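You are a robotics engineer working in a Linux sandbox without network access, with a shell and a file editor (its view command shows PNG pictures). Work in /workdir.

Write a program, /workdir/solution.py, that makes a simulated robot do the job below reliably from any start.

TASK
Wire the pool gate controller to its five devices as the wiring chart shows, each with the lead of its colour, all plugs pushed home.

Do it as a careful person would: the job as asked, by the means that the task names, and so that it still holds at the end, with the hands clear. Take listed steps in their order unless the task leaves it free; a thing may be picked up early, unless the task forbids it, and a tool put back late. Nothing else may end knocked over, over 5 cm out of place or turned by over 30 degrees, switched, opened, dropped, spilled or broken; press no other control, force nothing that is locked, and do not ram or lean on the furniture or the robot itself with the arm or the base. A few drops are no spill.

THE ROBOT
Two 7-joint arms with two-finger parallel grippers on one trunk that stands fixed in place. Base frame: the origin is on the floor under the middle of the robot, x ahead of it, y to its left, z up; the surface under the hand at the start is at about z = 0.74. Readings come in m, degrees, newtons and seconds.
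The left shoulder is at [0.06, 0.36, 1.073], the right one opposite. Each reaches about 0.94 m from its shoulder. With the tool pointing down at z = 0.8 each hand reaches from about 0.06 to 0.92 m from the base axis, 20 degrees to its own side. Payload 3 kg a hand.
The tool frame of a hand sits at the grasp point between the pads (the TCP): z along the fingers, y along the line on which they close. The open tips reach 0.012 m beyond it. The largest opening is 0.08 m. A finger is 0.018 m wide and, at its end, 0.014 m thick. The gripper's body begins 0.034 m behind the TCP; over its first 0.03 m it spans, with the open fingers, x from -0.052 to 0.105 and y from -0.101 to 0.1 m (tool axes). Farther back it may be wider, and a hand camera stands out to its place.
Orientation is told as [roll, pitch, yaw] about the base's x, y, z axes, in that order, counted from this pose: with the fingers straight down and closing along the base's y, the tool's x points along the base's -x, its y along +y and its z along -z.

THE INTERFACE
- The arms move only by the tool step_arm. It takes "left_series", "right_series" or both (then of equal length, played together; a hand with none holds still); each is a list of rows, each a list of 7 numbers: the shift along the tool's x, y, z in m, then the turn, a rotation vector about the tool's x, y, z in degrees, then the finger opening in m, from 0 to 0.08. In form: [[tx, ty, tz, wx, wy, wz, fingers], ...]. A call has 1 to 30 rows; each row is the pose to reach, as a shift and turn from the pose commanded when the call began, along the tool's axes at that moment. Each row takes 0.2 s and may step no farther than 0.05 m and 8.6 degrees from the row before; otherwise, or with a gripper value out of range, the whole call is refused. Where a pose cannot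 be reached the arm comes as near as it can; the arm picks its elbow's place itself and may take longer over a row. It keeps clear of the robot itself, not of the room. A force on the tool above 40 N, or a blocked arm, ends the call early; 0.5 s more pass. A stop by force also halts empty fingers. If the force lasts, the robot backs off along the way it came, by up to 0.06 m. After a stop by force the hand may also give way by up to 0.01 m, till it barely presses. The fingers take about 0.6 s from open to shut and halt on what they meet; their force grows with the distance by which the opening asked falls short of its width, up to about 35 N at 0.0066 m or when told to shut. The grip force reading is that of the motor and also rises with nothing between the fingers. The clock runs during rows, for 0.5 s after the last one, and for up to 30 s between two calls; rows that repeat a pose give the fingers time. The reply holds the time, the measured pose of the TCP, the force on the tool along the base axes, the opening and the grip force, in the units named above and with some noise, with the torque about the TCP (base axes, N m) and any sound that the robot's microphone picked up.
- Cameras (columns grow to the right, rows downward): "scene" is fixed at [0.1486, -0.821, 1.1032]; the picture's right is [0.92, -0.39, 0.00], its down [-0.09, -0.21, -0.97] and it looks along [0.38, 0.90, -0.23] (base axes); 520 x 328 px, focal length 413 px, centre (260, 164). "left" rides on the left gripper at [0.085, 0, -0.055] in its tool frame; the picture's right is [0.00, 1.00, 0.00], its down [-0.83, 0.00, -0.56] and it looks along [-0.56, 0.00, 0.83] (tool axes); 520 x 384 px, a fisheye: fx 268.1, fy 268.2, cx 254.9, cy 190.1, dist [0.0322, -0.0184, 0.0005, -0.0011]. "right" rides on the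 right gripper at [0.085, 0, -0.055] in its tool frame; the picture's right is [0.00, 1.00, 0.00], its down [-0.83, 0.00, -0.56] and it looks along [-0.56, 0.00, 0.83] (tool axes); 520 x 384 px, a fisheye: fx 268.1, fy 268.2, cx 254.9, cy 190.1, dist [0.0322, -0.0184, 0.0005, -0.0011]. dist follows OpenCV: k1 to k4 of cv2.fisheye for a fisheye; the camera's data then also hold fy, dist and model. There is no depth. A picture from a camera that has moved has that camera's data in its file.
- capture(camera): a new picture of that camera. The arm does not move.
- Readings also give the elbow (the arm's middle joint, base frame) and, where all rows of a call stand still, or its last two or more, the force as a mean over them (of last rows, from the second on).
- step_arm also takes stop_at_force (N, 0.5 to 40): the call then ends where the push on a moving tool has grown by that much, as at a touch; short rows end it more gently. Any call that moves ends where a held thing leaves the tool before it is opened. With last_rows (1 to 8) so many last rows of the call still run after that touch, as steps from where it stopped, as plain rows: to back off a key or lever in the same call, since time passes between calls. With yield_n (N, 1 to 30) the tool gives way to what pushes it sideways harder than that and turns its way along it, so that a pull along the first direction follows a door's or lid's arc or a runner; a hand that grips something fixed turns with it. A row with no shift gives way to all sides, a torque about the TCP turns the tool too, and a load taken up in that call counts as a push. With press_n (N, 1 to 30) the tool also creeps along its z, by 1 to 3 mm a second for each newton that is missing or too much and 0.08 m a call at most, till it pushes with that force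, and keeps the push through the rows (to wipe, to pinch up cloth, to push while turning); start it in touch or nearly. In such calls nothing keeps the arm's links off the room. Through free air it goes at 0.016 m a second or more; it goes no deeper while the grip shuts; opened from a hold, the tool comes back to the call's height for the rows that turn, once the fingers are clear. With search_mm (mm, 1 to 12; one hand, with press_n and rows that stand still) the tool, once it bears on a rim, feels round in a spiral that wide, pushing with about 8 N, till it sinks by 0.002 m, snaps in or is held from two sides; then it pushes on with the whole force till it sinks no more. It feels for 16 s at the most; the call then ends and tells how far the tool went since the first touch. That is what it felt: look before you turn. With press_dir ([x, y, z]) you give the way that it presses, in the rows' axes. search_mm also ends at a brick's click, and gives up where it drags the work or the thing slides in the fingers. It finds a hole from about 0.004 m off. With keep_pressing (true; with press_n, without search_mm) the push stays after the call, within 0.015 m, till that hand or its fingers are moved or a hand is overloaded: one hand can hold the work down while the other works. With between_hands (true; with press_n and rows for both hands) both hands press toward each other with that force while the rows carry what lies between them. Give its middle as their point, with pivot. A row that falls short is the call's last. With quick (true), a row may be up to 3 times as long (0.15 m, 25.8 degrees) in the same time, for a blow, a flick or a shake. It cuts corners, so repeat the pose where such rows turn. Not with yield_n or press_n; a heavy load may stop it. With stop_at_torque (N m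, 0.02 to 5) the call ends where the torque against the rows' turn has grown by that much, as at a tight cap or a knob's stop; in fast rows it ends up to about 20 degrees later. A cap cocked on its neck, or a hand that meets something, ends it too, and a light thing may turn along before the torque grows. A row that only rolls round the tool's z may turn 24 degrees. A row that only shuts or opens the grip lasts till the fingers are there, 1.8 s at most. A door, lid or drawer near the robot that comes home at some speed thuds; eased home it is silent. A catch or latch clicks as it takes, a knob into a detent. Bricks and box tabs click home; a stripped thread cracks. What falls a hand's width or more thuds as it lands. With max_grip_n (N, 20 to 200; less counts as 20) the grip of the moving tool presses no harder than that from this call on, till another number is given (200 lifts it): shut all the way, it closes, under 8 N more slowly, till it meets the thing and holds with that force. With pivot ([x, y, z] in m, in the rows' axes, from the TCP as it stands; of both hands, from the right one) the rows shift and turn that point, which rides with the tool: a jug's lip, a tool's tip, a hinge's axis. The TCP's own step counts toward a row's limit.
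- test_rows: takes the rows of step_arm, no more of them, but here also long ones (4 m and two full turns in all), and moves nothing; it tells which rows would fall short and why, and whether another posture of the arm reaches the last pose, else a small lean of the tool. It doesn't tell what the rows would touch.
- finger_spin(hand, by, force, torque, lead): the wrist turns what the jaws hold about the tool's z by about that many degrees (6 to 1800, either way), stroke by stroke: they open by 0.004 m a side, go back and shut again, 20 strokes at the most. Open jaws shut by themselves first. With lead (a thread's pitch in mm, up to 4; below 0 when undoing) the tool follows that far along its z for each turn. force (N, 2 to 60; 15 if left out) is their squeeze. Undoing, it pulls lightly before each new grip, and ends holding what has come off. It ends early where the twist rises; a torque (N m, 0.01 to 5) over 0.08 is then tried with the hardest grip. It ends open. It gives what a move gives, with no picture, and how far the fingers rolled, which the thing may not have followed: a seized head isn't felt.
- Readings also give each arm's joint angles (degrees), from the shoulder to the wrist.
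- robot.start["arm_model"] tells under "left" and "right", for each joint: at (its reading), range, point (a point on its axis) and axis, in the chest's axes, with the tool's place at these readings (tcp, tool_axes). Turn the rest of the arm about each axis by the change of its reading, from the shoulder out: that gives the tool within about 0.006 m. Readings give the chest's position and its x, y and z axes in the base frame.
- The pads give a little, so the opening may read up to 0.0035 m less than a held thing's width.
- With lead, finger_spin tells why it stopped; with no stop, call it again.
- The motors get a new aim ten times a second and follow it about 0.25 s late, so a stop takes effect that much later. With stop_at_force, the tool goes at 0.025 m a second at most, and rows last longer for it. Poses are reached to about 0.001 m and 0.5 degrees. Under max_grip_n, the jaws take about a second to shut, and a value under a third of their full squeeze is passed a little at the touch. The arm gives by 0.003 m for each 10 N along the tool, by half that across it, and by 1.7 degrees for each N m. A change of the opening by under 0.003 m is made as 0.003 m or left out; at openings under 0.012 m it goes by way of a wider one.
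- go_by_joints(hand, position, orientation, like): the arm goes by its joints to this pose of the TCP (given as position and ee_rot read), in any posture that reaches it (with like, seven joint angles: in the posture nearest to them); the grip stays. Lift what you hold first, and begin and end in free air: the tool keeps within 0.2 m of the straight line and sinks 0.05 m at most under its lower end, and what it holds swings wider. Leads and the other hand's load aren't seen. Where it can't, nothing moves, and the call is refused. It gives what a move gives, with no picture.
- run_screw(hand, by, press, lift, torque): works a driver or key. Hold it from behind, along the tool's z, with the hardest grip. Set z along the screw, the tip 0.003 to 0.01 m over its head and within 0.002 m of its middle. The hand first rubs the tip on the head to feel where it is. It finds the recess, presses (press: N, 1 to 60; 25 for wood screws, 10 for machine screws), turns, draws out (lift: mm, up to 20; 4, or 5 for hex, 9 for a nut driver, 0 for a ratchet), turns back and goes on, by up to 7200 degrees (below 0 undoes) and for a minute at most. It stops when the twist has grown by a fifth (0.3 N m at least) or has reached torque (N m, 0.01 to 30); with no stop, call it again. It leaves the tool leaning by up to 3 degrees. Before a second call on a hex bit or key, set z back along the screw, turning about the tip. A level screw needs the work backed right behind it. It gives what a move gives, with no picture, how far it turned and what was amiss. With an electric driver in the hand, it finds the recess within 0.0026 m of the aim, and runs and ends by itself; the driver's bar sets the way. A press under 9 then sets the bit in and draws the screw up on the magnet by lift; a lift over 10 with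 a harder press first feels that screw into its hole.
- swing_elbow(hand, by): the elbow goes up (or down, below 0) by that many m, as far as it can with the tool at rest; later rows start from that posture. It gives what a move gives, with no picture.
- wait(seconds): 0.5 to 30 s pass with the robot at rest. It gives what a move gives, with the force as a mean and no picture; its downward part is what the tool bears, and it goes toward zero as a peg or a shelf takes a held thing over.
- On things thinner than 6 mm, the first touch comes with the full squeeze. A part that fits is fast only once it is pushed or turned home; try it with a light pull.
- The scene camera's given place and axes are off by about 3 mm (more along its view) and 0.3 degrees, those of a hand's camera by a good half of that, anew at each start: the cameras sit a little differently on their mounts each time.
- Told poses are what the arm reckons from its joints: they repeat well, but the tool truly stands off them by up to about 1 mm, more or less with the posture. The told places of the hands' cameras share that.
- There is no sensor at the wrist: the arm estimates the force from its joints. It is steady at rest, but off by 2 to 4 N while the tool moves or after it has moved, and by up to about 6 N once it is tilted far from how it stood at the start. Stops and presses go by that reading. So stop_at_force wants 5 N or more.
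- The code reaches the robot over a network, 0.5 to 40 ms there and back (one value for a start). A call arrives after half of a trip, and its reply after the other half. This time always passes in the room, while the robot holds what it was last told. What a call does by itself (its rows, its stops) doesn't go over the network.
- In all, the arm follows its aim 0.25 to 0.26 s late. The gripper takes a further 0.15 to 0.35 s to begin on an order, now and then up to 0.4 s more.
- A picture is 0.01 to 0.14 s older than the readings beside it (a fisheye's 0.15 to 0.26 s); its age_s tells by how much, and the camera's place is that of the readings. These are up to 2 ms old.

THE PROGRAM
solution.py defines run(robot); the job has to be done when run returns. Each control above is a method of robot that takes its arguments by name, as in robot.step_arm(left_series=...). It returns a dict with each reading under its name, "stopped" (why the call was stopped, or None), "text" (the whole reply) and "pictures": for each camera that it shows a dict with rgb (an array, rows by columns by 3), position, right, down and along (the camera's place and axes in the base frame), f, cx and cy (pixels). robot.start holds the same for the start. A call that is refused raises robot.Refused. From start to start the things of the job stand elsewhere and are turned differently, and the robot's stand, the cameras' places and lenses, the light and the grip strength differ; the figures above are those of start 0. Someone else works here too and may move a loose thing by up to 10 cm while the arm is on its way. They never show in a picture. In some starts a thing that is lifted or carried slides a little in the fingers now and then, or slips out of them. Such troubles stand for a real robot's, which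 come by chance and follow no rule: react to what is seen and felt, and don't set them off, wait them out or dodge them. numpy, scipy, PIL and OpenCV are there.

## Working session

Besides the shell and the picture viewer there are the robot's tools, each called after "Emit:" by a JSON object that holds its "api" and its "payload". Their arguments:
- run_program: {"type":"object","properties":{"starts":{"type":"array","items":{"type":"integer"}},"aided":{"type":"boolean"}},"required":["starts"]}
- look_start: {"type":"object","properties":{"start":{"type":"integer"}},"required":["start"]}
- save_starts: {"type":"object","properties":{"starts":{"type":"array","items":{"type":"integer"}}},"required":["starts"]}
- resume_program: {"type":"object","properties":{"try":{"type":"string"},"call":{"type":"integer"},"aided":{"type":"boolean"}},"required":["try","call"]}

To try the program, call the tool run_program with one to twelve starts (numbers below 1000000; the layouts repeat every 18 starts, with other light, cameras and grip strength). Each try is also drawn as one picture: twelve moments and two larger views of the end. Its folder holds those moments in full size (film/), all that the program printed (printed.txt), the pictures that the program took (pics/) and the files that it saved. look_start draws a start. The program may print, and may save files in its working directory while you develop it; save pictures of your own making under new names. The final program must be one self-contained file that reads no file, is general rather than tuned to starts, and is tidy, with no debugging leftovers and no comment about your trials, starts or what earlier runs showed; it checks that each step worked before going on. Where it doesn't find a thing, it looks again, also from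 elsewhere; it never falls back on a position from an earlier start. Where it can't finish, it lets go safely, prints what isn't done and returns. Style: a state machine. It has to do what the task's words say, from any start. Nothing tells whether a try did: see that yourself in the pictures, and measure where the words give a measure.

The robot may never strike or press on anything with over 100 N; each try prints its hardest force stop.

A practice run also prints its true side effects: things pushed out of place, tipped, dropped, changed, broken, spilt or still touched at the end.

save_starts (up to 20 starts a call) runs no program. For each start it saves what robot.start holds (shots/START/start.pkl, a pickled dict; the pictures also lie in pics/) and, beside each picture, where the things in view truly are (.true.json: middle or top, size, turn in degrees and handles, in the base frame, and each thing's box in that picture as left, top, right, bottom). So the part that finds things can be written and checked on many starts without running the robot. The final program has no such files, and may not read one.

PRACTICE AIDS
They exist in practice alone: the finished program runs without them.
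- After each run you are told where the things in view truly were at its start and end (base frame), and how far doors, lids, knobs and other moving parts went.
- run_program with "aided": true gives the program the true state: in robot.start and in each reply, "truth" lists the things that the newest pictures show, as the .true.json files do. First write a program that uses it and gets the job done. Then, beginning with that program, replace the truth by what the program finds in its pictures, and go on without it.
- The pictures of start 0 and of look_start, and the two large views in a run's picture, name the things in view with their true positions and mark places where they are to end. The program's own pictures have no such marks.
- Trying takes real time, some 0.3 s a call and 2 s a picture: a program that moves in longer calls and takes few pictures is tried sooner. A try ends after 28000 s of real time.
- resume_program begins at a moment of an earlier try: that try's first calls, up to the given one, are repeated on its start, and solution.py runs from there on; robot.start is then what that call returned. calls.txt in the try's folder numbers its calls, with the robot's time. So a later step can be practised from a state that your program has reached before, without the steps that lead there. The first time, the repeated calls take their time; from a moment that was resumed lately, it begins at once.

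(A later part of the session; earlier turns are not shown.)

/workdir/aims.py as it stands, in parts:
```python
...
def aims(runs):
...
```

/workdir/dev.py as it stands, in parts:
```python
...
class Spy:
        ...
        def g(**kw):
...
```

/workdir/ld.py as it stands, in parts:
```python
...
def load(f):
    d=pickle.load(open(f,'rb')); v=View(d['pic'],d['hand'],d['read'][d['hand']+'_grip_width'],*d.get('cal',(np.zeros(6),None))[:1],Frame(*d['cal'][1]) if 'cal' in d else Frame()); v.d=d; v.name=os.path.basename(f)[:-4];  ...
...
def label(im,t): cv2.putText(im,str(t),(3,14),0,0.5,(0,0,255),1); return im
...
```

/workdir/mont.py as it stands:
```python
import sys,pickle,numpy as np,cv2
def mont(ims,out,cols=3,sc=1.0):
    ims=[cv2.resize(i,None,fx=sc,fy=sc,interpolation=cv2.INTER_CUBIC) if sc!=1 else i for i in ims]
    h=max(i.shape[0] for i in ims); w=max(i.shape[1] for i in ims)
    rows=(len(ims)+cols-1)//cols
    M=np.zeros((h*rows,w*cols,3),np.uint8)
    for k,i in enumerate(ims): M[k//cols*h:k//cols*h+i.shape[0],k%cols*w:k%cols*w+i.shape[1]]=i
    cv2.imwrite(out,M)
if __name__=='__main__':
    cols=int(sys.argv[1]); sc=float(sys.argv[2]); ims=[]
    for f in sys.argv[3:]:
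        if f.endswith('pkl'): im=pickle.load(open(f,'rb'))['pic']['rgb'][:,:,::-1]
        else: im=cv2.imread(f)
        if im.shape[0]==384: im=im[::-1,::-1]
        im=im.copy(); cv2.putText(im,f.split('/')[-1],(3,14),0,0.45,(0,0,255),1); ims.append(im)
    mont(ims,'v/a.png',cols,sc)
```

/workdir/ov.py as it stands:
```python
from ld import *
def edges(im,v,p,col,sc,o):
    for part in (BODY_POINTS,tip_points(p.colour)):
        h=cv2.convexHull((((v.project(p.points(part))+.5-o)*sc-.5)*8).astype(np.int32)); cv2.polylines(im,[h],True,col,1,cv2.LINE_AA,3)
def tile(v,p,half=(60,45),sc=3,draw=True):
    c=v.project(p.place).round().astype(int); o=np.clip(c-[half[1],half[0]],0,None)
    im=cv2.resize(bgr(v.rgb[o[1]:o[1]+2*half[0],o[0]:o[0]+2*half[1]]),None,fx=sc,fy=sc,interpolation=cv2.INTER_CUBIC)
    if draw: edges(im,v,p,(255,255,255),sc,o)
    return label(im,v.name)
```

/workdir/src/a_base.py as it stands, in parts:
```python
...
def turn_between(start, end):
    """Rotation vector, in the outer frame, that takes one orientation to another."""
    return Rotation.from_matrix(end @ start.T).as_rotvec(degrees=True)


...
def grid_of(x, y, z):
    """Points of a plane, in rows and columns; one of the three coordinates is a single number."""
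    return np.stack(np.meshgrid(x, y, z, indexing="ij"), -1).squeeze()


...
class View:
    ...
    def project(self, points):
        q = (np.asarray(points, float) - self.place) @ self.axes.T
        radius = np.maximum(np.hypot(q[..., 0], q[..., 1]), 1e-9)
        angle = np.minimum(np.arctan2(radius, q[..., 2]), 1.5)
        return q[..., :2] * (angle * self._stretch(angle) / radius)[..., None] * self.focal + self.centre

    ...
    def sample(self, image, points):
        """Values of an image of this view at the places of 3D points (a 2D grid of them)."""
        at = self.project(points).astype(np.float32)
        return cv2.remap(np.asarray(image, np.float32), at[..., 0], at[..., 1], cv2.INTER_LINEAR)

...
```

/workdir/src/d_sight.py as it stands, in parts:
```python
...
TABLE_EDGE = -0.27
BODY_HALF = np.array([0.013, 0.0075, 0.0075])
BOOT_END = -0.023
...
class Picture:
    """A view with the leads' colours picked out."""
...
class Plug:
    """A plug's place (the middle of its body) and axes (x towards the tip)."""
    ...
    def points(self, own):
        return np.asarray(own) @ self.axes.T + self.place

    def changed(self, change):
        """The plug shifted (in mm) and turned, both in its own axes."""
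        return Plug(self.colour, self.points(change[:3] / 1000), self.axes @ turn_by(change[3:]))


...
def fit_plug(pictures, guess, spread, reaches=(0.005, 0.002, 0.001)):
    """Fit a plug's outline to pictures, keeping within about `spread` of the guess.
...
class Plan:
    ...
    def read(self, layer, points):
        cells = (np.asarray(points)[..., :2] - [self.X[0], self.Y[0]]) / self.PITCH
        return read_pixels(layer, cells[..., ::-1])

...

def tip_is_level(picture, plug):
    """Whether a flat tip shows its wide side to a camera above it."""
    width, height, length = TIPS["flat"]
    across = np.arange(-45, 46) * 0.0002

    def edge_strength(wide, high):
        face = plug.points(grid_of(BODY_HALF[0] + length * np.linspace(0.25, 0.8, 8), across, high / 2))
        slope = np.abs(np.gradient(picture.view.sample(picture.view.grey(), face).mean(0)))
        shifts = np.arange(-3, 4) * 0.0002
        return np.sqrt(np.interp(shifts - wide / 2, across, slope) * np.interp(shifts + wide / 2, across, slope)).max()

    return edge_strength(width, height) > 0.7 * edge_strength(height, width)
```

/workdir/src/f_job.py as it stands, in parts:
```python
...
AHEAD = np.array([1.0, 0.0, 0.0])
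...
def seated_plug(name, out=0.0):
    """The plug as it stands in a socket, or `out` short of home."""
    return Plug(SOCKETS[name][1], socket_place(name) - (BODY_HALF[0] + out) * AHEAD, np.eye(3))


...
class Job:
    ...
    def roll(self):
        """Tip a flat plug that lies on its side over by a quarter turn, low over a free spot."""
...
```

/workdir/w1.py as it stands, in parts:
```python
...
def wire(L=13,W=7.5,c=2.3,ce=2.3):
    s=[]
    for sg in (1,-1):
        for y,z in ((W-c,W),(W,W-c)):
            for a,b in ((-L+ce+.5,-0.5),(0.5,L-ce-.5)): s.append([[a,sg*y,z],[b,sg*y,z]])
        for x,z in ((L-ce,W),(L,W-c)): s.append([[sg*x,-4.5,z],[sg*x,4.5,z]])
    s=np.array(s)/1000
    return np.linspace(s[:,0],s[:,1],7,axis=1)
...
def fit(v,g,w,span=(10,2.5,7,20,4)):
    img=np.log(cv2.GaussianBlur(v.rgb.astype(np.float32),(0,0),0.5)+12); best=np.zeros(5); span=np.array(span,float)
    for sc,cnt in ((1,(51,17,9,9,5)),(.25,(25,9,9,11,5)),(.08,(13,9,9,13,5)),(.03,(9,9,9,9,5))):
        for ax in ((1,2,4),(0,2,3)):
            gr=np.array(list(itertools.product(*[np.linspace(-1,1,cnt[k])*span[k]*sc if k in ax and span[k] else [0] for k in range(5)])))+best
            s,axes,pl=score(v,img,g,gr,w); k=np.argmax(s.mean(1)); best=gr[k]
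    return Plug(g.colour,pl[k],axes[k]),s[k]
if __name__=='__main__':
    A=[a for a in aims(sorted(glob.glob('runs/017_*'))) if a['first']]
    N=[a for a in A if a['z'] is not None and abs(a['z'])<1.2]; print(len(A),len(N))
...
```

```bash
cd /workdir; cat > w3.py <<'E'
from w1 import *
def locate(v,img,p,w,reach=1.6):
    px=v.project(p.points(w)); t=px[:,-1]-px[:,0]; n=t[:,::-1]*[1,-1]/np.linalg.norm(t,axis=-1,keepdims=True)
    st=np.arange(-reach-.5,reach+.51,0.1); P=px[:,None]+st[None,:,None,None]*n[:,None,None]
    pr=cv2.remap(img,P.reshape(len(w),-1,2).astype(np.float32),None,cv2.INTER_CUBIC).reshape(P.shape[:3]+(3,)).mean(2)
    d=np.linalg.norm(pr[:,10:]-pr[:,:-10],axis=-1); k=d.argmax(1); off=st[5:-5][k]
    return px.mean(1)+off[:,None]*n,n,d.max(1)*(k>0)*(k<d.shape[1]-1),off
def refine(v,g,p,w,spread,lin):
    img=cv2.GaussianBlur(v.rgb.astype(np.float32),(0,0),0.6); img=img/img.mean() if lin else np.log(img+12)
    for _ in range(2):
        at,n,s,off=locate(v,img,p,w); wt=np.clip(s/0.06,0,1)
        r=least_squares(lambda c:np.r_[((v.project(g.changed(c*spread).points(w)).mean(1)-at)*n).sum(1)*wt/0.2,c],np.zeros(6),loss='soft_l1'); p=g.changed(r.x*spread)
    return p,locate(v,img,p,w)
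if __name__=='__main__':
  A=[a for a in aims(sorted(glob.glob('runs/017_*'))) if a['first']]
  N=[a for a in A if a['z'] is not None and abs(a['z'])<1.2]; w=wire(13.5,7.5,2.25,2.25)
  np.set_printoptions(suppress=True,linewidth=170)
  for lin in (0,1):
    O=[];E=[];S=[]
    for a in N:
        v=a['v']; p,s=fit(v,a['guess'],w,(10,2.5,0,0,4)); q,l=refine(v,p,p,w,np.array([3,3,.01,.01,.01,3]),lin); O.append(l[3]); S.append(l[2])
        q,l=refine(v,p,p,w,np.array([3,3,3,.01,8,3]),lin); E.append(np.r_[(q.place-a['guess'].place)*1000,turn_between(a['guess'].axes,q.axes)[1:]])
    O=np.array(O);E=np.array(E); print('bias',np.median(O,0).round(2)); print('mad ',(1.48*np.median(abs(O-np.median(O,0)),0)).round(2)); print('str ',np.median(S,0).round(2)); print(np.median(E,0).round(2),E.std(0).round(2))
E
python w3.py
```

```text
bias [ 0.25  0.1  -0.2  -0.4  -0.3   0.    0.    0.   -0.25  0.3   1.6   0.5 ]
mad  [0.37 0.3  0.67 0.3  0.44 0.44 0.44 0.22 0.59 0.3  0.   0.59]
str  [0.56 0.43 0.27 0.28 0.34 0.45 0.48 0.27 0.28 0.27 0.   0.38]
[-0.45 -0.52 -0.77  3.45  0.25] [1.27 0.66 1.19 2.73 1.03]
bias [-0.1  -0.2  -0.4  -0.1   0.   -0.1   0.25  0.1   0.6   0.1   1.6   0.55]
mad  [0.37 0.15 0.81 0.15 0.22 0.3  0.37 0.3  1.18 0.15 0.   0.52]
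str  [0.34 0.33 0.11 0.2  0.27 0.36 0.27 0.2  0.12 0.24 0.   0.22]
[-0.11 -0.51 -0.55  2.75  0.15] [1.06 0.65 1.08 2.57 0.88]
```

```bash
cd /workdir; cat > w4.py <<'E'
from w3 import *
A=[a for a in aims(sorted(glob.glob('runs/017_*'))) if a['first']]
N=[a for a in A if a['z'] is not None and abs(a['z'])<1.2]; w=wire(13.5,7.5,2.25,2.25)[:10]
xs=np.arange(-28,30,0.1)/1000; ys=np.arange(-12,12,0.1)/1000; acc={}
for a in N:
    v=a['v']; p,s=fit(v,a['guess'],wire(13.5,7.5,2.25,2.25),(10,2.5,0,0,4)); q,l=refine(v,p,p,w,np.array([3,3,.01,.01,.01,3]),1)
    im=v.sample(v.rgb,q.points(grid_of(xs,ys,0.0075))); acc.setdefault(a['colour'],[]).append(im)
ims=[]
for c,l in acc.items():
    m=np.mean(l,0); im=bgr(m[::-1]*1.5)
    for x in (-13.5,-11.25,11.25,13.5): r=int(len(xs)-1-(x+28)*10); im[r,:50]=255
    ims.append(label(im,f'{c} {len(l)}'))
    g=np.linalg.norm(np.gradient(m[:,85:155].mean(1),axis=0),axis=1); pk=[(round(xs[k]*1000,1),round(float(g[k]),1)) for k in range(5,len(g)-5) if g[k]==g[k-5:k+6].max() and g[k]>0.7]; print(c,[(float(a),b) for a,b in pk])
mont(ims,'v/a.png',5)
E
python w4.py
```

```text
blue [(-22.6, 1.0), (-21.7, 1.7), (-12.8, 7.0), (11.3, 8.6), (13.7, 37.2), (24.7, 35.9), (26.5, 15.5)]
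green [(-22.7, 0.7), (-21.7, 1.6), (-14.1, 1.8), (-12.8, 6.1), (-11.3, 0.7), (11.1, 8.6), (14.0, 9.9), (15.0, 5.6), (25.4, 0.8), (27.1, 1.9)]
orange [(-21.4, 1.3), (-12.9, 5.7), (-11.1, 1.6), (11.2, 7.8), (13.9, 9.4), (16.3, 1.1), (18.2, 1.0), (19.7, 0.8), (21.2, 1.1), (22.7, 4.9)]
yellow [(-22.0, 1.8), (-16.7, 0.8), (-12.9, 6.0), (-11.3, 1.8), (11.3, 6.6), (13.7, 25.2), (24.6, 29.0), (26.5, 6.5)]
red [(-22.4, 1.4), (-21.7, 2.1), (-14.1, 0.8), (-12.8, 1.7), (-11.1, 3.0), (11.2, 7.4), (13.9, 9.1), (15.3, 2.6), (16.8, 1.0), (18.5, 0.9), (19.4, 0.9), (22.8, 4.0), (24.6, 0.9)]
```

View /workdir/v/a.png

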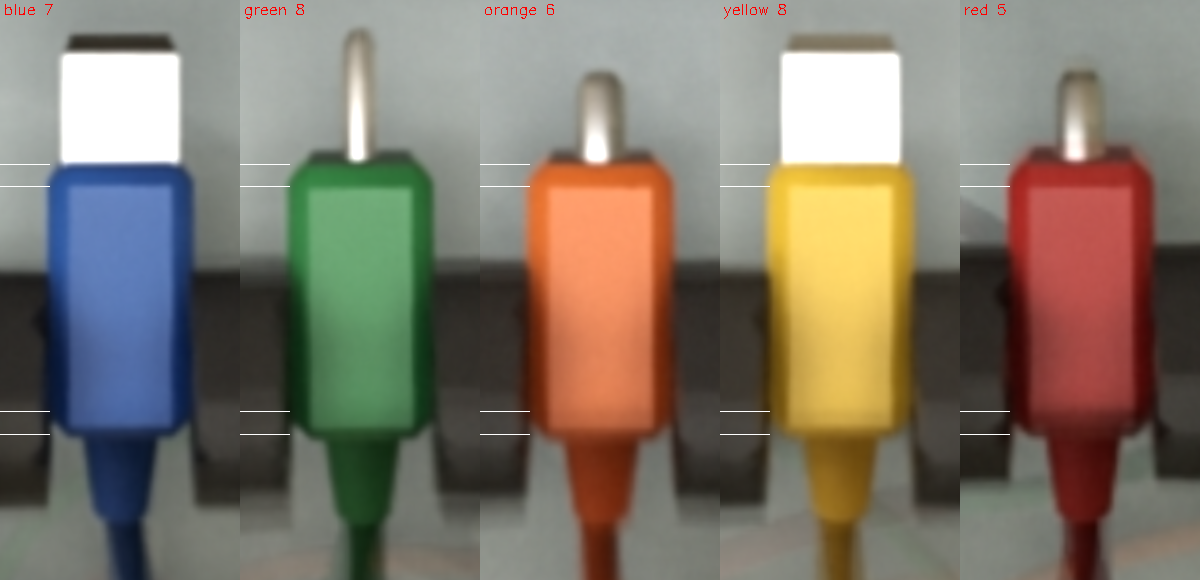

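```bash
cd /workdir; python - <<'E'
s=open('src/d_sight.py').read()
s=s.replace("BODY_HALF = np.array([0.013, 0.0075, 0.0075])","BODY_HALF = np.array([0.0135, 0.0075, 0.0075])")
s=s.replace('''def tip_is_level(''','''# Rows of points along the edges between the body's facets that show from above.
FACET_EDGES = np.array([np.linspace([x, side * y, z], [x + 10, side * y, z], 7) for side in (1, -1)
                        for y, z in ((5.25, 7.5), (7.5, 5.25)) for x in (-10.5, 0.5)]
                       + [np.linspace([x, -4.5, z], [x, 4.5, z], 7)
                          for x, z in ((11.25, 7.5), (13.5, 5.25), (-13.8, 5.25))]) / 1000


def fit_facets(picture, guess, spread):
    """Fit a plug that is seen from close above by the edges of its facets.

    `spread` tells how far it may be from the guess, as in Plug.changed.
    Returns None if the picture shows no such plug.
    """
    view, steps, each = picture.view, np.arange(-300, 301) / 10, np.arange(len(FACET_EDGES))
    image = cv2.GaussianBlur(view.rgb.astype(np.float32), (0, 0), 0.6) / max(view.rgb.mean(), 1)

    def middles(change):
        return view.project(guess.changed(change * spread).points(FACET_EDGES)).mean(1)

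    change = np.zeros(6)
    for reach in (2.5, 0.6, 0.0):
        pixels = view.project(guess.changed(change * spread).points(FACET_EDGES))
        normals = (pixels[:, -1] - pixels[:, 0])[:, ::-1] * [1, -1]
        normals /= np.linalg.norm(normals, axis=1, keepdims=True)
        lines = (pixels[:, None] + steps[:, None, None] * normals[:, None, None]).astype(np.float32)
        profiles = np.array([cv2.remap(image, line, None, cv2.INTER_CUBIC).mean(1) for line in lines])
        strength = np.linalg.norm(np.roll(profiles, 5, 1) - np.roll(profiles, -5, 1), axis=-1)
        slopes = np.array([((middles(change + step) - middles(change)) * normals).sum(1) for step in np.eye(6)])
        counts = [41, 21, 7, 1, 5, 3]
        trials = reach * np.array(list(itertools.product(*(np.linspace(-1, 1, n) * (n > 1) for n in counts))))
        cells = np.clip(np.round((trials @ slopes - steps[0]) * 10).astype(int), 20, len(steps) - 21)
        best = np.argmax(np.sqrt(strength[each, cells] + 0.01).sum(1) - 0.02 * ((change + trials) ** 2).sum(1))
        near = np.argmax(strength[each[:, None], cells[best][:, None] + np.arange(-12, 13)], axis=1)
        peaks = cells[best] + near - 12
        weights = np.clip(strength[each, peaks] / 0.1, 0, 1) * (near % 24 > 0)
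        found = pixels.mean(1) + steps[peaks, None] * normals
        change = least_squares(lambda c: np.r_[((middles(c) - found) * normals).sum(1) * weights / 0.25, c],
                               change + trials[best], loss="soft_l1").x
    plug = guess.changed(change * spread)
    top = plug.points(grid_of(np.linspace(-0.011, 0.011, 9), np.linspace(-0.005, 0.005, 5), BODY_HALF[2]))
    return plug if view.sample(picture.cover[plug.colour], top).mean() > 0.5 and weights.mean() > 0.4 else None


def tip_is_level(''')
open('src/d_sight.py','w').write(s)
E
cat > w5.py <<'E'
from aims import *
np.set_printoptions(suppress=True,linewidth=170)
A=[a for a in aims(sorted(glob.glob('runs/017_*')))]; E=[];t=time.time()
for a in A:
    p=fit_facets(Picture(a['v']),a['guess'],np.array([4,1,2.5,0.01,6,1.5]))
    if p is None: print(a['run'],a['n'],'none'); continue
    e=np.r_[(p.place-a['guess'].place)*1000,turn_between(a['guess'].axes,p.axes)[1:]]
    if a['z'] is not None and abs(a['z'])<1.2: E.append(e)
    if a['first'] and (abs(e[2])>1.5 or abs(e[3])>4 or abs(e[0])>3 or (a['z'] is not None and abs(a['z'])>=1.5)): print(a['run'],a['n'],a['colour'],e.round(1),a['z'] and round(a['z'],1))
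E=np.array(E); print(np.median(E,0).round(2),E.std(0).round(2),(time.time()-t)/len(A))
G={}
for r in sorted(glob.glob('runs/017_*')):
    for l in open(r+'/story.txt'):
        m=re.match(r'(\d+) +gap (.*) (\S+) (\S+)$',l)
        if m:
            v=load(f'{r}/{int(m[1]):03d}.pkl'); p=fit_facets(Picture(v),seated_plug(m[2],0.001),np.array([2.5,.7,.2,.01,1,2]))
            g=None if p is None else round(-p.points(BODY_HALF*AHEAD)[0]*1000,1); G.setdefault(r[-1],{}).setdefault(m[2],[]).append(g)
for r,d in G.items(): print(r,' | '.join(k[:5]+' '+' '.join(str(x) for x in dict.fromkeys(v)) for k,v in d.items()))
E
python w5.py
```

```text
017_start1 444 red [ 1.5  0.5 -0.4  7.   0. ] None
017_start1 519 green [ 8.2  0.8 -0.1 -5.   2.1] None
017_start1 558 yellow [-0.1  0.8 -0.6  5.1  0.1] 0.6
017_start1 686 orange [-0.8  0.7 -1.9 -8.1  0.8] 0.8
017_start1 722 red [-0.2  0.6 -1.7 -5.3  0.2] 0.7
017_start1 780 green [ 0.1 -0.3  1.8  6.2  0.6] None
017_start1 818 green [ 0.5 -0.4  1.2  4.2  0.3] None
017_start1 857 green [-0.4 -0.2  1.2  4.4 -0.2] None
017_start1 987 blue [-0.1 -0.2  0.8  6.9 -0.1] None
017_start1 1220 blue [ 0.2 -0.3  0.1  7.2 -1.1] None
017_start1 1348 blue [ 5.1  0.2  2.4 -2.5  1.1] None
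017_start1 1385 blue [-0.8 -0.2 -1.6 -2.  -1. ] None
017_start1 1477 blue [-0.1 -0.3 -2.5 -1.4 -0.3] None
017_start1 1553 green [ 6.   0.4  4.2 15.8  0.4] None
017_start1 1634 green [-4.1  0.7  5.6 -4.6 -0.2] None
017_start1 1695 blue [ 0.1  0.5 -1.8 -2.5 -0.4] None
017_start1 1724 blue [ 0.6  0.4 -1.3  6.2 -0.3] None
017_start2 191 orange [ 0.2 -1.2 -1.9 -6.3 -0.5] None
017_start2 225 blue [ 0.8 -0.9 -1.6  1.9  0.9] 0.3
017_start2 258 blue [-0.2 -1.2 -0.5  3.8 -0.9] 1.8
017_start2 289 yellow [ 0.5 -0.9 -2.7 -5.5 -0.9] -0.7
017_start2 411 red [-0.1 -1.2 -2.2 -7.6 -0.4] 0.2
017_start2 447 red [ 0.8 -1.2  2.   2.3  1. ] 5.5
017_start2 535 yellow [ 0.8 -1.4 -2.7  3.3  0.1] 0.8
017_start2 592 orange [ 1.1 -1.1 -0.5 -2.  -0.4] 2.1
017_start4 198 blue [ 2.2 -0.3 -2.7  2.3  0.3] -0.6
017_start4 359 yellow [ 2.1 -0.4 -3.   3.  -0.6] -0.2
017_start4 516 red [-0.2 -0.3  0.   4.8  1.2] -0.3
017_start4 568 orange [ 1.2 -0.7 -1.6  1.4 -0.1] 0.8
017_start4 624 yellow [ 1.3 -0.6 -3.1 -5.6  0.1] -0.5
017_start5 376 red [-1.3  0.   4.3 -3.2  0.6] 6.0
017_start5 485 orange [-1.1 -0.8 -0.2  4.8  0.5] 0.4
017_start5 703 orange [-0.8  0.3 -0.2  0.6  1.1] 1.8
017_start5 1283 orange [-1.1 -0.9  1.5  2.2 -0.3] None
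017_start5 1378 red [-1.6 -0.9  0.9  6.6  1.3] None
017_start5 1435 red [-0.7 -1.1 -0.1  6.1  0.8] 0.9
017_start5 1590 orange [-1.5 -0.9  1.5 -1.   0.4] None
017_start5 1690 orange [ 0.  -0.7  2.3  2.5  1. ] None
017_start5 1796 orange [-1.1 -0.9  2.1  1.8  0.5] None
017_start5 1849 orange [ 0.2 -0.7  1.9  2.2  0.5] None
[ 0.02 -0.5  -0.82  1.09  0.16] [1.02 0.64 1.11 3.36 0.85] 0.1647765225377576
1 card  -2.1 None -0.4 -1.0 -1.5 -0.7 -0.6 -1.8 | exit  2.8 2.7 0.6 | gate  -1.0 | netwo -0.5 -0.6 -0.7 | NETWO -0.2 -0.6 -0.9 | STRIK -0.5 | power -0.3 -1.7 | POWER 0.0 | EXIT -1.0
2 card  -1.4 -0.0 -1.5 | READE -0.6 | netwo -0.3 -0.2 -0.4 | exit  1.1 | EXIT -0.4 -0.5 | POWER -0.4 0.2 | power -0.2 None -0.7 -0.6 | gate  -0.7 | NETWO -2.1 -0.4 -0.7 -0.5 -0.2 -0.3 | STRIK -0.3
4 card  -2.1 -0.5 | exit  2.5 | gate  -1.0 | READE -0.7 -0.3 -0.6 -0.8 | NETWO -0.2 -0.3 -0.1 -0.4 -0.5 -0.8 | EXIT -0.1 | power -0.7 -0.2 | STRIK -0.7 -0.5 | netwo -0.5 | POWER -0.5
5 card  -0.2 -0.6 -0.3 -0.5 -0.4 -0.7 | netwo -0.1 0.1 0.0 -0.3 -0.2 | power -0.3 -0.9 | gate  -0.5 -0.2 -0.4 0.8 -0.1 -0.6 0.2 | NETWO -0.6 -0.2 -0.5 -0.4 -0.3 -0.1 0.2 | STRIK 0.7 | EXIT -0.4 | exit  2.6 2.7 2.8 | READE -0.9 | POWER -0.3
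```

```bash
cd /workdir; grep -E "^(59[0-4]|58[89]|664) " runs/017_start2/log.txt | sed -E 's/; the commanded pose is now the measured one//g; s/w 0.0[0-9]+ \[[^]]*\]//; s/stopped in row[^]]*sides//g' | cut -c1-200
cat > w6.py <<'E'
from aims import *
np.set_printoptions(suppress=True,linewidth=170)
A=[a for a in aims(sorted(glob.glob('runs/017_*'))) if a['first']]
for sp in (0.5,1.5):
  E=[];o=[]
  for a in A:
    p=fit_facets(Picture(a['v']),a['guess'],np.array([4,1,2.5,0.01,sp,1.0]))
    e=np.r_[(p.place-a['guess'].place)*1000,turn_between(a['guess'].axes,p.axes)[1:]]
    if a['z'] is not None and abs(a['z'])<1.2: E.append(e)
    if abs(e[2]+.7)>2 or (a['z'] is not None and abs(a['z'])>=1.5): o.append(f"{a['n']}:{e[2]:.1f}/{a['z'] and round(a['z'],1)}")
  E=np.array(E); print(np.median(E,0).round(2),E.std(0).round(2),*o)
G={}
for r in sorted(glob.glob('runs/017_*')):
    for l in open(r+'/story.txt'):
        m=re.match(r'(\d+) +gap (.*) (\S+) (\S+)$',l)
        if m:
            v=load(f'{r}/{int(m[1]):03d}.pkl'); p,s=fit_plug([Picture(v)],seated_plug(m[2],0.002),np.array([5,1,.1,.1,.3,2]),(0.008,0.003,0.001))
            g=None if s<.35 else round(-p.points(BODY_HALF*AHEAD)[0]*1000,1); G.setdefault(r[-1],{}).setdefault(m[2],[]).append(g)
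for r,d in G.items(): print(r,' | '.join(k[:5]+' '+' '.join(str(x) for x in dict.fromkeys(v)) for k,v in d.items()))
E
python w6.py
```

```text
588 t=797 step left [0.5948, 0.1768, 0.8339] [-0.1, 35.0, -89.9] F [-1.2, -0.2, -2.7]    4.0s
589 t=802 step left [0.6338, -0.0448, 0.8344] [0.1, 35.2, -179.9] F [-2.6, 0.7, -0.1]   ['heard: pop'] 16.5s
590 t=803 step left [0.6529, -0.0454, 0.8033] [-0.1, 35.1, 180.0] F [-0.9, 0.8, 0.5]    4.4s
592 capture left 1.0s
593 t=806 step left [0.6694, -0.0448, 0.8006] [-0.3, 35.5, -179.6] F [-2.6, 3.1, -0.8]    9.5s
594 t=811 step left [0.682, -0.0451, 0.8019] [-1.3, 32.2, 179.8] F [-2.6, 1.5, 1.1]   ['the left tool went since the first touch: [0.0079, 0.0, 0.0016]', 'heard: snap', ''] 13.3s
664 t=901 step left [0.6822, 0.2149, 0.7991] [-0.3, 34.6, -179.9] F [-25.9, 0.1, 5.0]    2.2s
[ 0.24 -0.53 -0.32  0.12  0.16] [1.13 0.64 1.56 0.21 0.67] 780:2.9/None 818:1.9/None 857:2.2/None 987:1.9/None 1220:1.8/None 1348:1.7/None 1477:-3.1/None 1553:6.8/None 1634:5.8/None 1695:-2.7/None 258:0.7/1.8 289:-6.2/-0.7 447:3.2/5.5 592:-1.7/2.1 643:1.8/0.7 624:-5.1/-0.5 376:5.2/6.0 703:0.2/1.8 1283:2.3/None 1378:1.6/None 1690:3.3/None 1796:2.5/None 1849:2.5/None
[ 0.25 -0.52 -0.57  0.73  0.13] [1.06 0.65 1.15 2.16 0.71] 780:2.3/None 818:1.4/None 857:1.6/None 987:1.4/None 1220:1.7/None 1348:2.1/None 1477:-2.8/None 1553:6.7/None 1634:5.8/None 258:-0.1/1.8 289:-3.0/-0.7 447:3.0/5.5 592:-1.4/2.1 643:1.5/0.7 624:-3.3/-0.5 376:5.1/6.0 703:0.2/1.8 1283:2.1/None 1378:1.4/None 1590:1.4/None 1690:2.5/None 1796:2.4/None 1849:2.0/None
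1 card  0.5 None 0.7 0.4 0.6 0.2 | exit  0.5 0.4 | gate  0.1 | netwo 0.6 0.5 0.4 | NETWO 0.7 0.6 0.4 | STRIK -0.1 | power 0.2 0.1 | POWER 0.7 | EXIT 0.2
2 card  0.4 2.1 1.9 0.3 0.2 | READE 0.4 | netwo 0.7 0.6 | exit  0.4 | EXIT -0.1 | POWER 0.1 0.6 | power 0.3 None -0.3 -0.1 | gate  0.8 | NETWO 0.6 0.8 0.5 | STRIK 0.1
4 card  0.4 0.2 | exit  0.2 | gate  0.0 | READE 0.5 0.6 0.3 0.1 | NETWO 0.7 0.6 0.8 0.4 | EXIT 0.3 0.4 | power 0.1 0.6 | STRIK 0.0 | netwo 0.5 | POWER 0.2
5 card  0.9 0.8 0.7 1.0 | netwo 0.9 1.1 1.0 0.8 1.2 | power 0.6 0.7 | gate  1.0 0.7 0.9 0.5 0.6 | NETWO 0.8 0.6 0.5 0.9 0.7 1.0 | STRIK 1.0 | EXIT 0.3 | exit  0.7 0.6 0.8 | READE 0.4 | POWER 0.4
```

```bash
cd /workdir; python - <<'E'
from ld import *
r='runs/017_start2/'
ims=[label(cv2.imread(r+f'plan{k:02d}.png'),k) for k in (0,2,3,4,5,6,9,13,15,16,17,18)]
mont(ims,'v/b.png',2)
fs=[f for f in sorted(glob.glob(r+'*.pkl')) if 569<int(f[-7:-4])<632]
print([f[-7:-4] for f in fs])
E
python mont.py 3 1 runs/017_start2/{573,576,579}.pkl runs/017_start2/{625,628,631}.pkl 2>&1 | tail -1
```

```text
['572', '576', '580', '584', '592', '605', '613', '616', '619', '622', '627', '631']
FileNotFoundError: [Errno 2] No such file or directory: 'runs/017_start2/573.pkl'
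```

View /workdir/v/b.png

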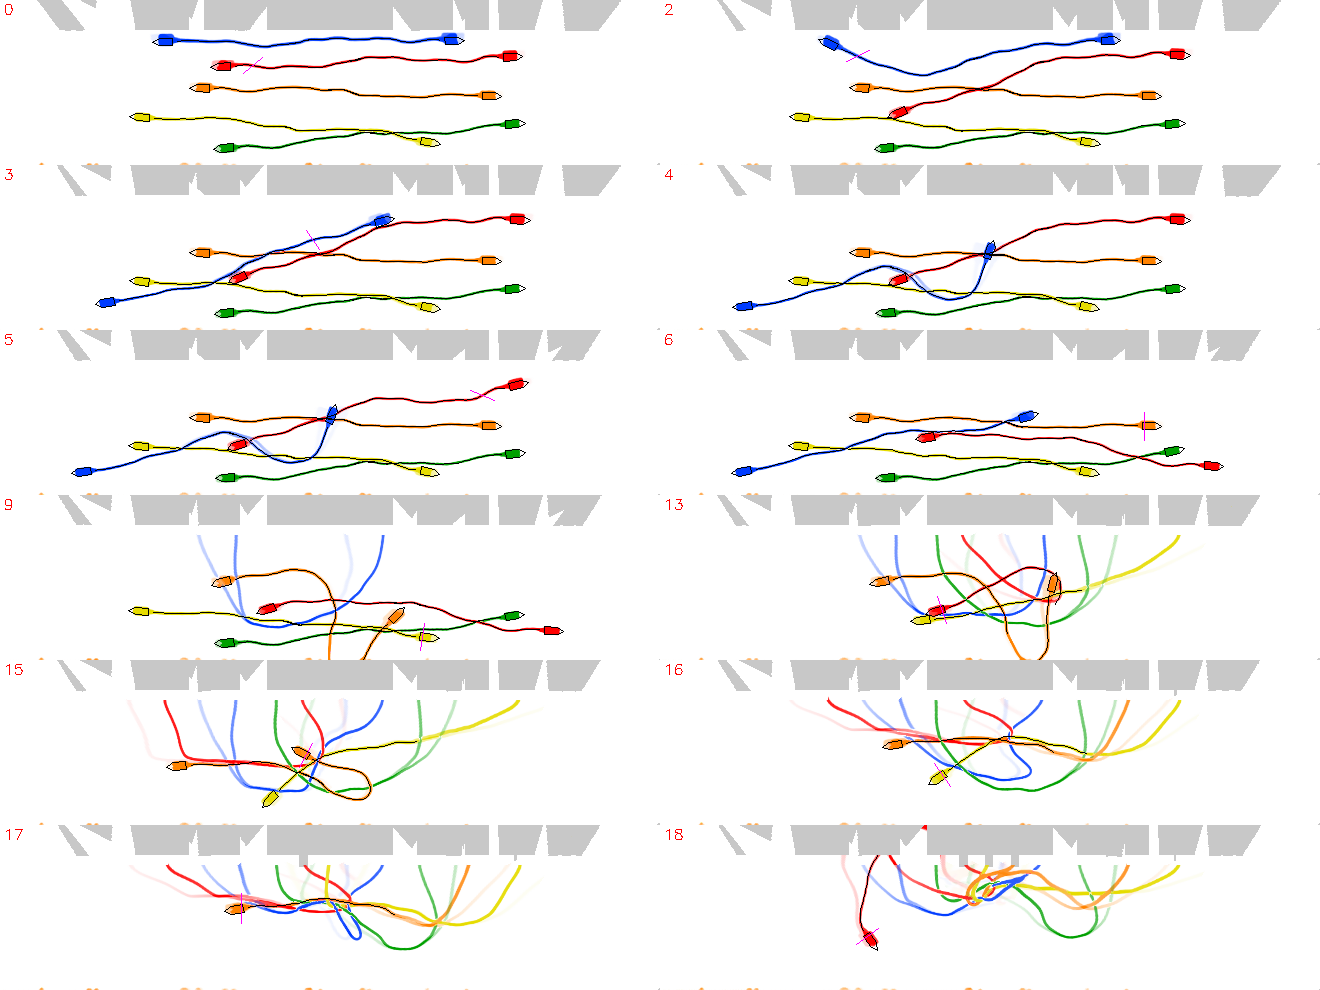

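```bash
cd /workdir; f(){ grep -E "^($2) " runs/$1/log.txt | sed -E 's/; the commanded pose is now the measured one//g; s/\[.stopped.*//' | cut -c1-330; echo; }; f 017_start5 "328|330|331"; f 017_start1 "529|530"; f 017_start1 "917|918"; grep -h -c "pop" runs/017_start*/log.txt
sed -i 's/for x, z in ((11.25, 7.5), (13.5, 5.25), (-13.8, 5.25))/for x, z in ((11.25, 7.5), (13.5, 5.25))/' src/d_sight.py; sed -i '/^G={}/,$d; s/for sp in (0.5,1.5)/for sp in (0.5,3)/' w6.py; python w6.py
```

```text
330 t=396 go_b right [0.4785, -0.3004, 0.9414] [-0.1, 9.8, 0.1] F [1.0, -0.8, 0.6] w 0.0602 [-88, 40, 97, 141, -42, 65, 40]   0.8s
331 t=405 step right [0.4037, -0.3469, 0.9316] [-4.4, 33.7, 136.8] F [3.2, 0.2, 0.7] w 0.0602 [-148, 30, 147, 171, -87, 34, -63]   3.8s

529 t=715 step left [0.6381, 0.0896, 0.834] [0.1, 35.0, -179.8] F [1.9, 0.2, 2.7] w 0.014 [-25, 47, 52, 116, -107, 40, -78]   1.8s
530 t=719 step left [0.5729, -0.0649, 0.7973] [0.0, 34.9, 85.0] F [2.9, -0.4, 2.2] w 0.014 [-32, 99, 77, 104, -86, 48, -209]   5.7s

917 t=1289 step left [0.5838, 0.0068, 0.8352] [0.1, 34.9, 78.1] F [1.8, -1.8, -2.5] w 0.0144 [-22, 50, 52, 116, -6, 25, 100]   3.8s
918 t=1292 step left [0.6215, -0.0494, 0.8349] [0.1, 34.9, 149.5] F [3.6, -1.2, -0.6] w 0.0144 [70, 47, -29, 104, 88, 7, 119]   9.7s

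2
2
1
1
[ 0.35 -0.54 -0.9  -0.04  0.16] [1.09 0.65 1.16 0.08 0.74] 780:1.6/None 1348:2.4/None 1553:3.4/None 1634:5.8/None 258:-0.9/1.8 447:1.0/5.5 535:-4.5/0.8 592:-1.2/2.1 198:-2.8/-0.6 359:-3.1/-0.2 376:4.5/6.0 703:-0.8/1.8 1590:1.6/None 1796:1.5/None
[ 0.28 -0.53 -1.07 -0.83  0.18] [1.16 0.64 1.15 3.5  0.74] 780:1.9/None 818:1.6/None 857:1.5/None 1220:1.4/None 1348:2.4/None 1477:-3.0/None 1553:4.2/None 1634:5.8/None 258:-0.7/1.8 447:1.1/5.5 535:-4.4/0.8 592:-1.2/2.1 198:-2.8/-0.6 359:-3.2/-0.2 376:4.3/6.0 703:-0.7/1.8 1378:1.7/None 1590:1.7/None
```

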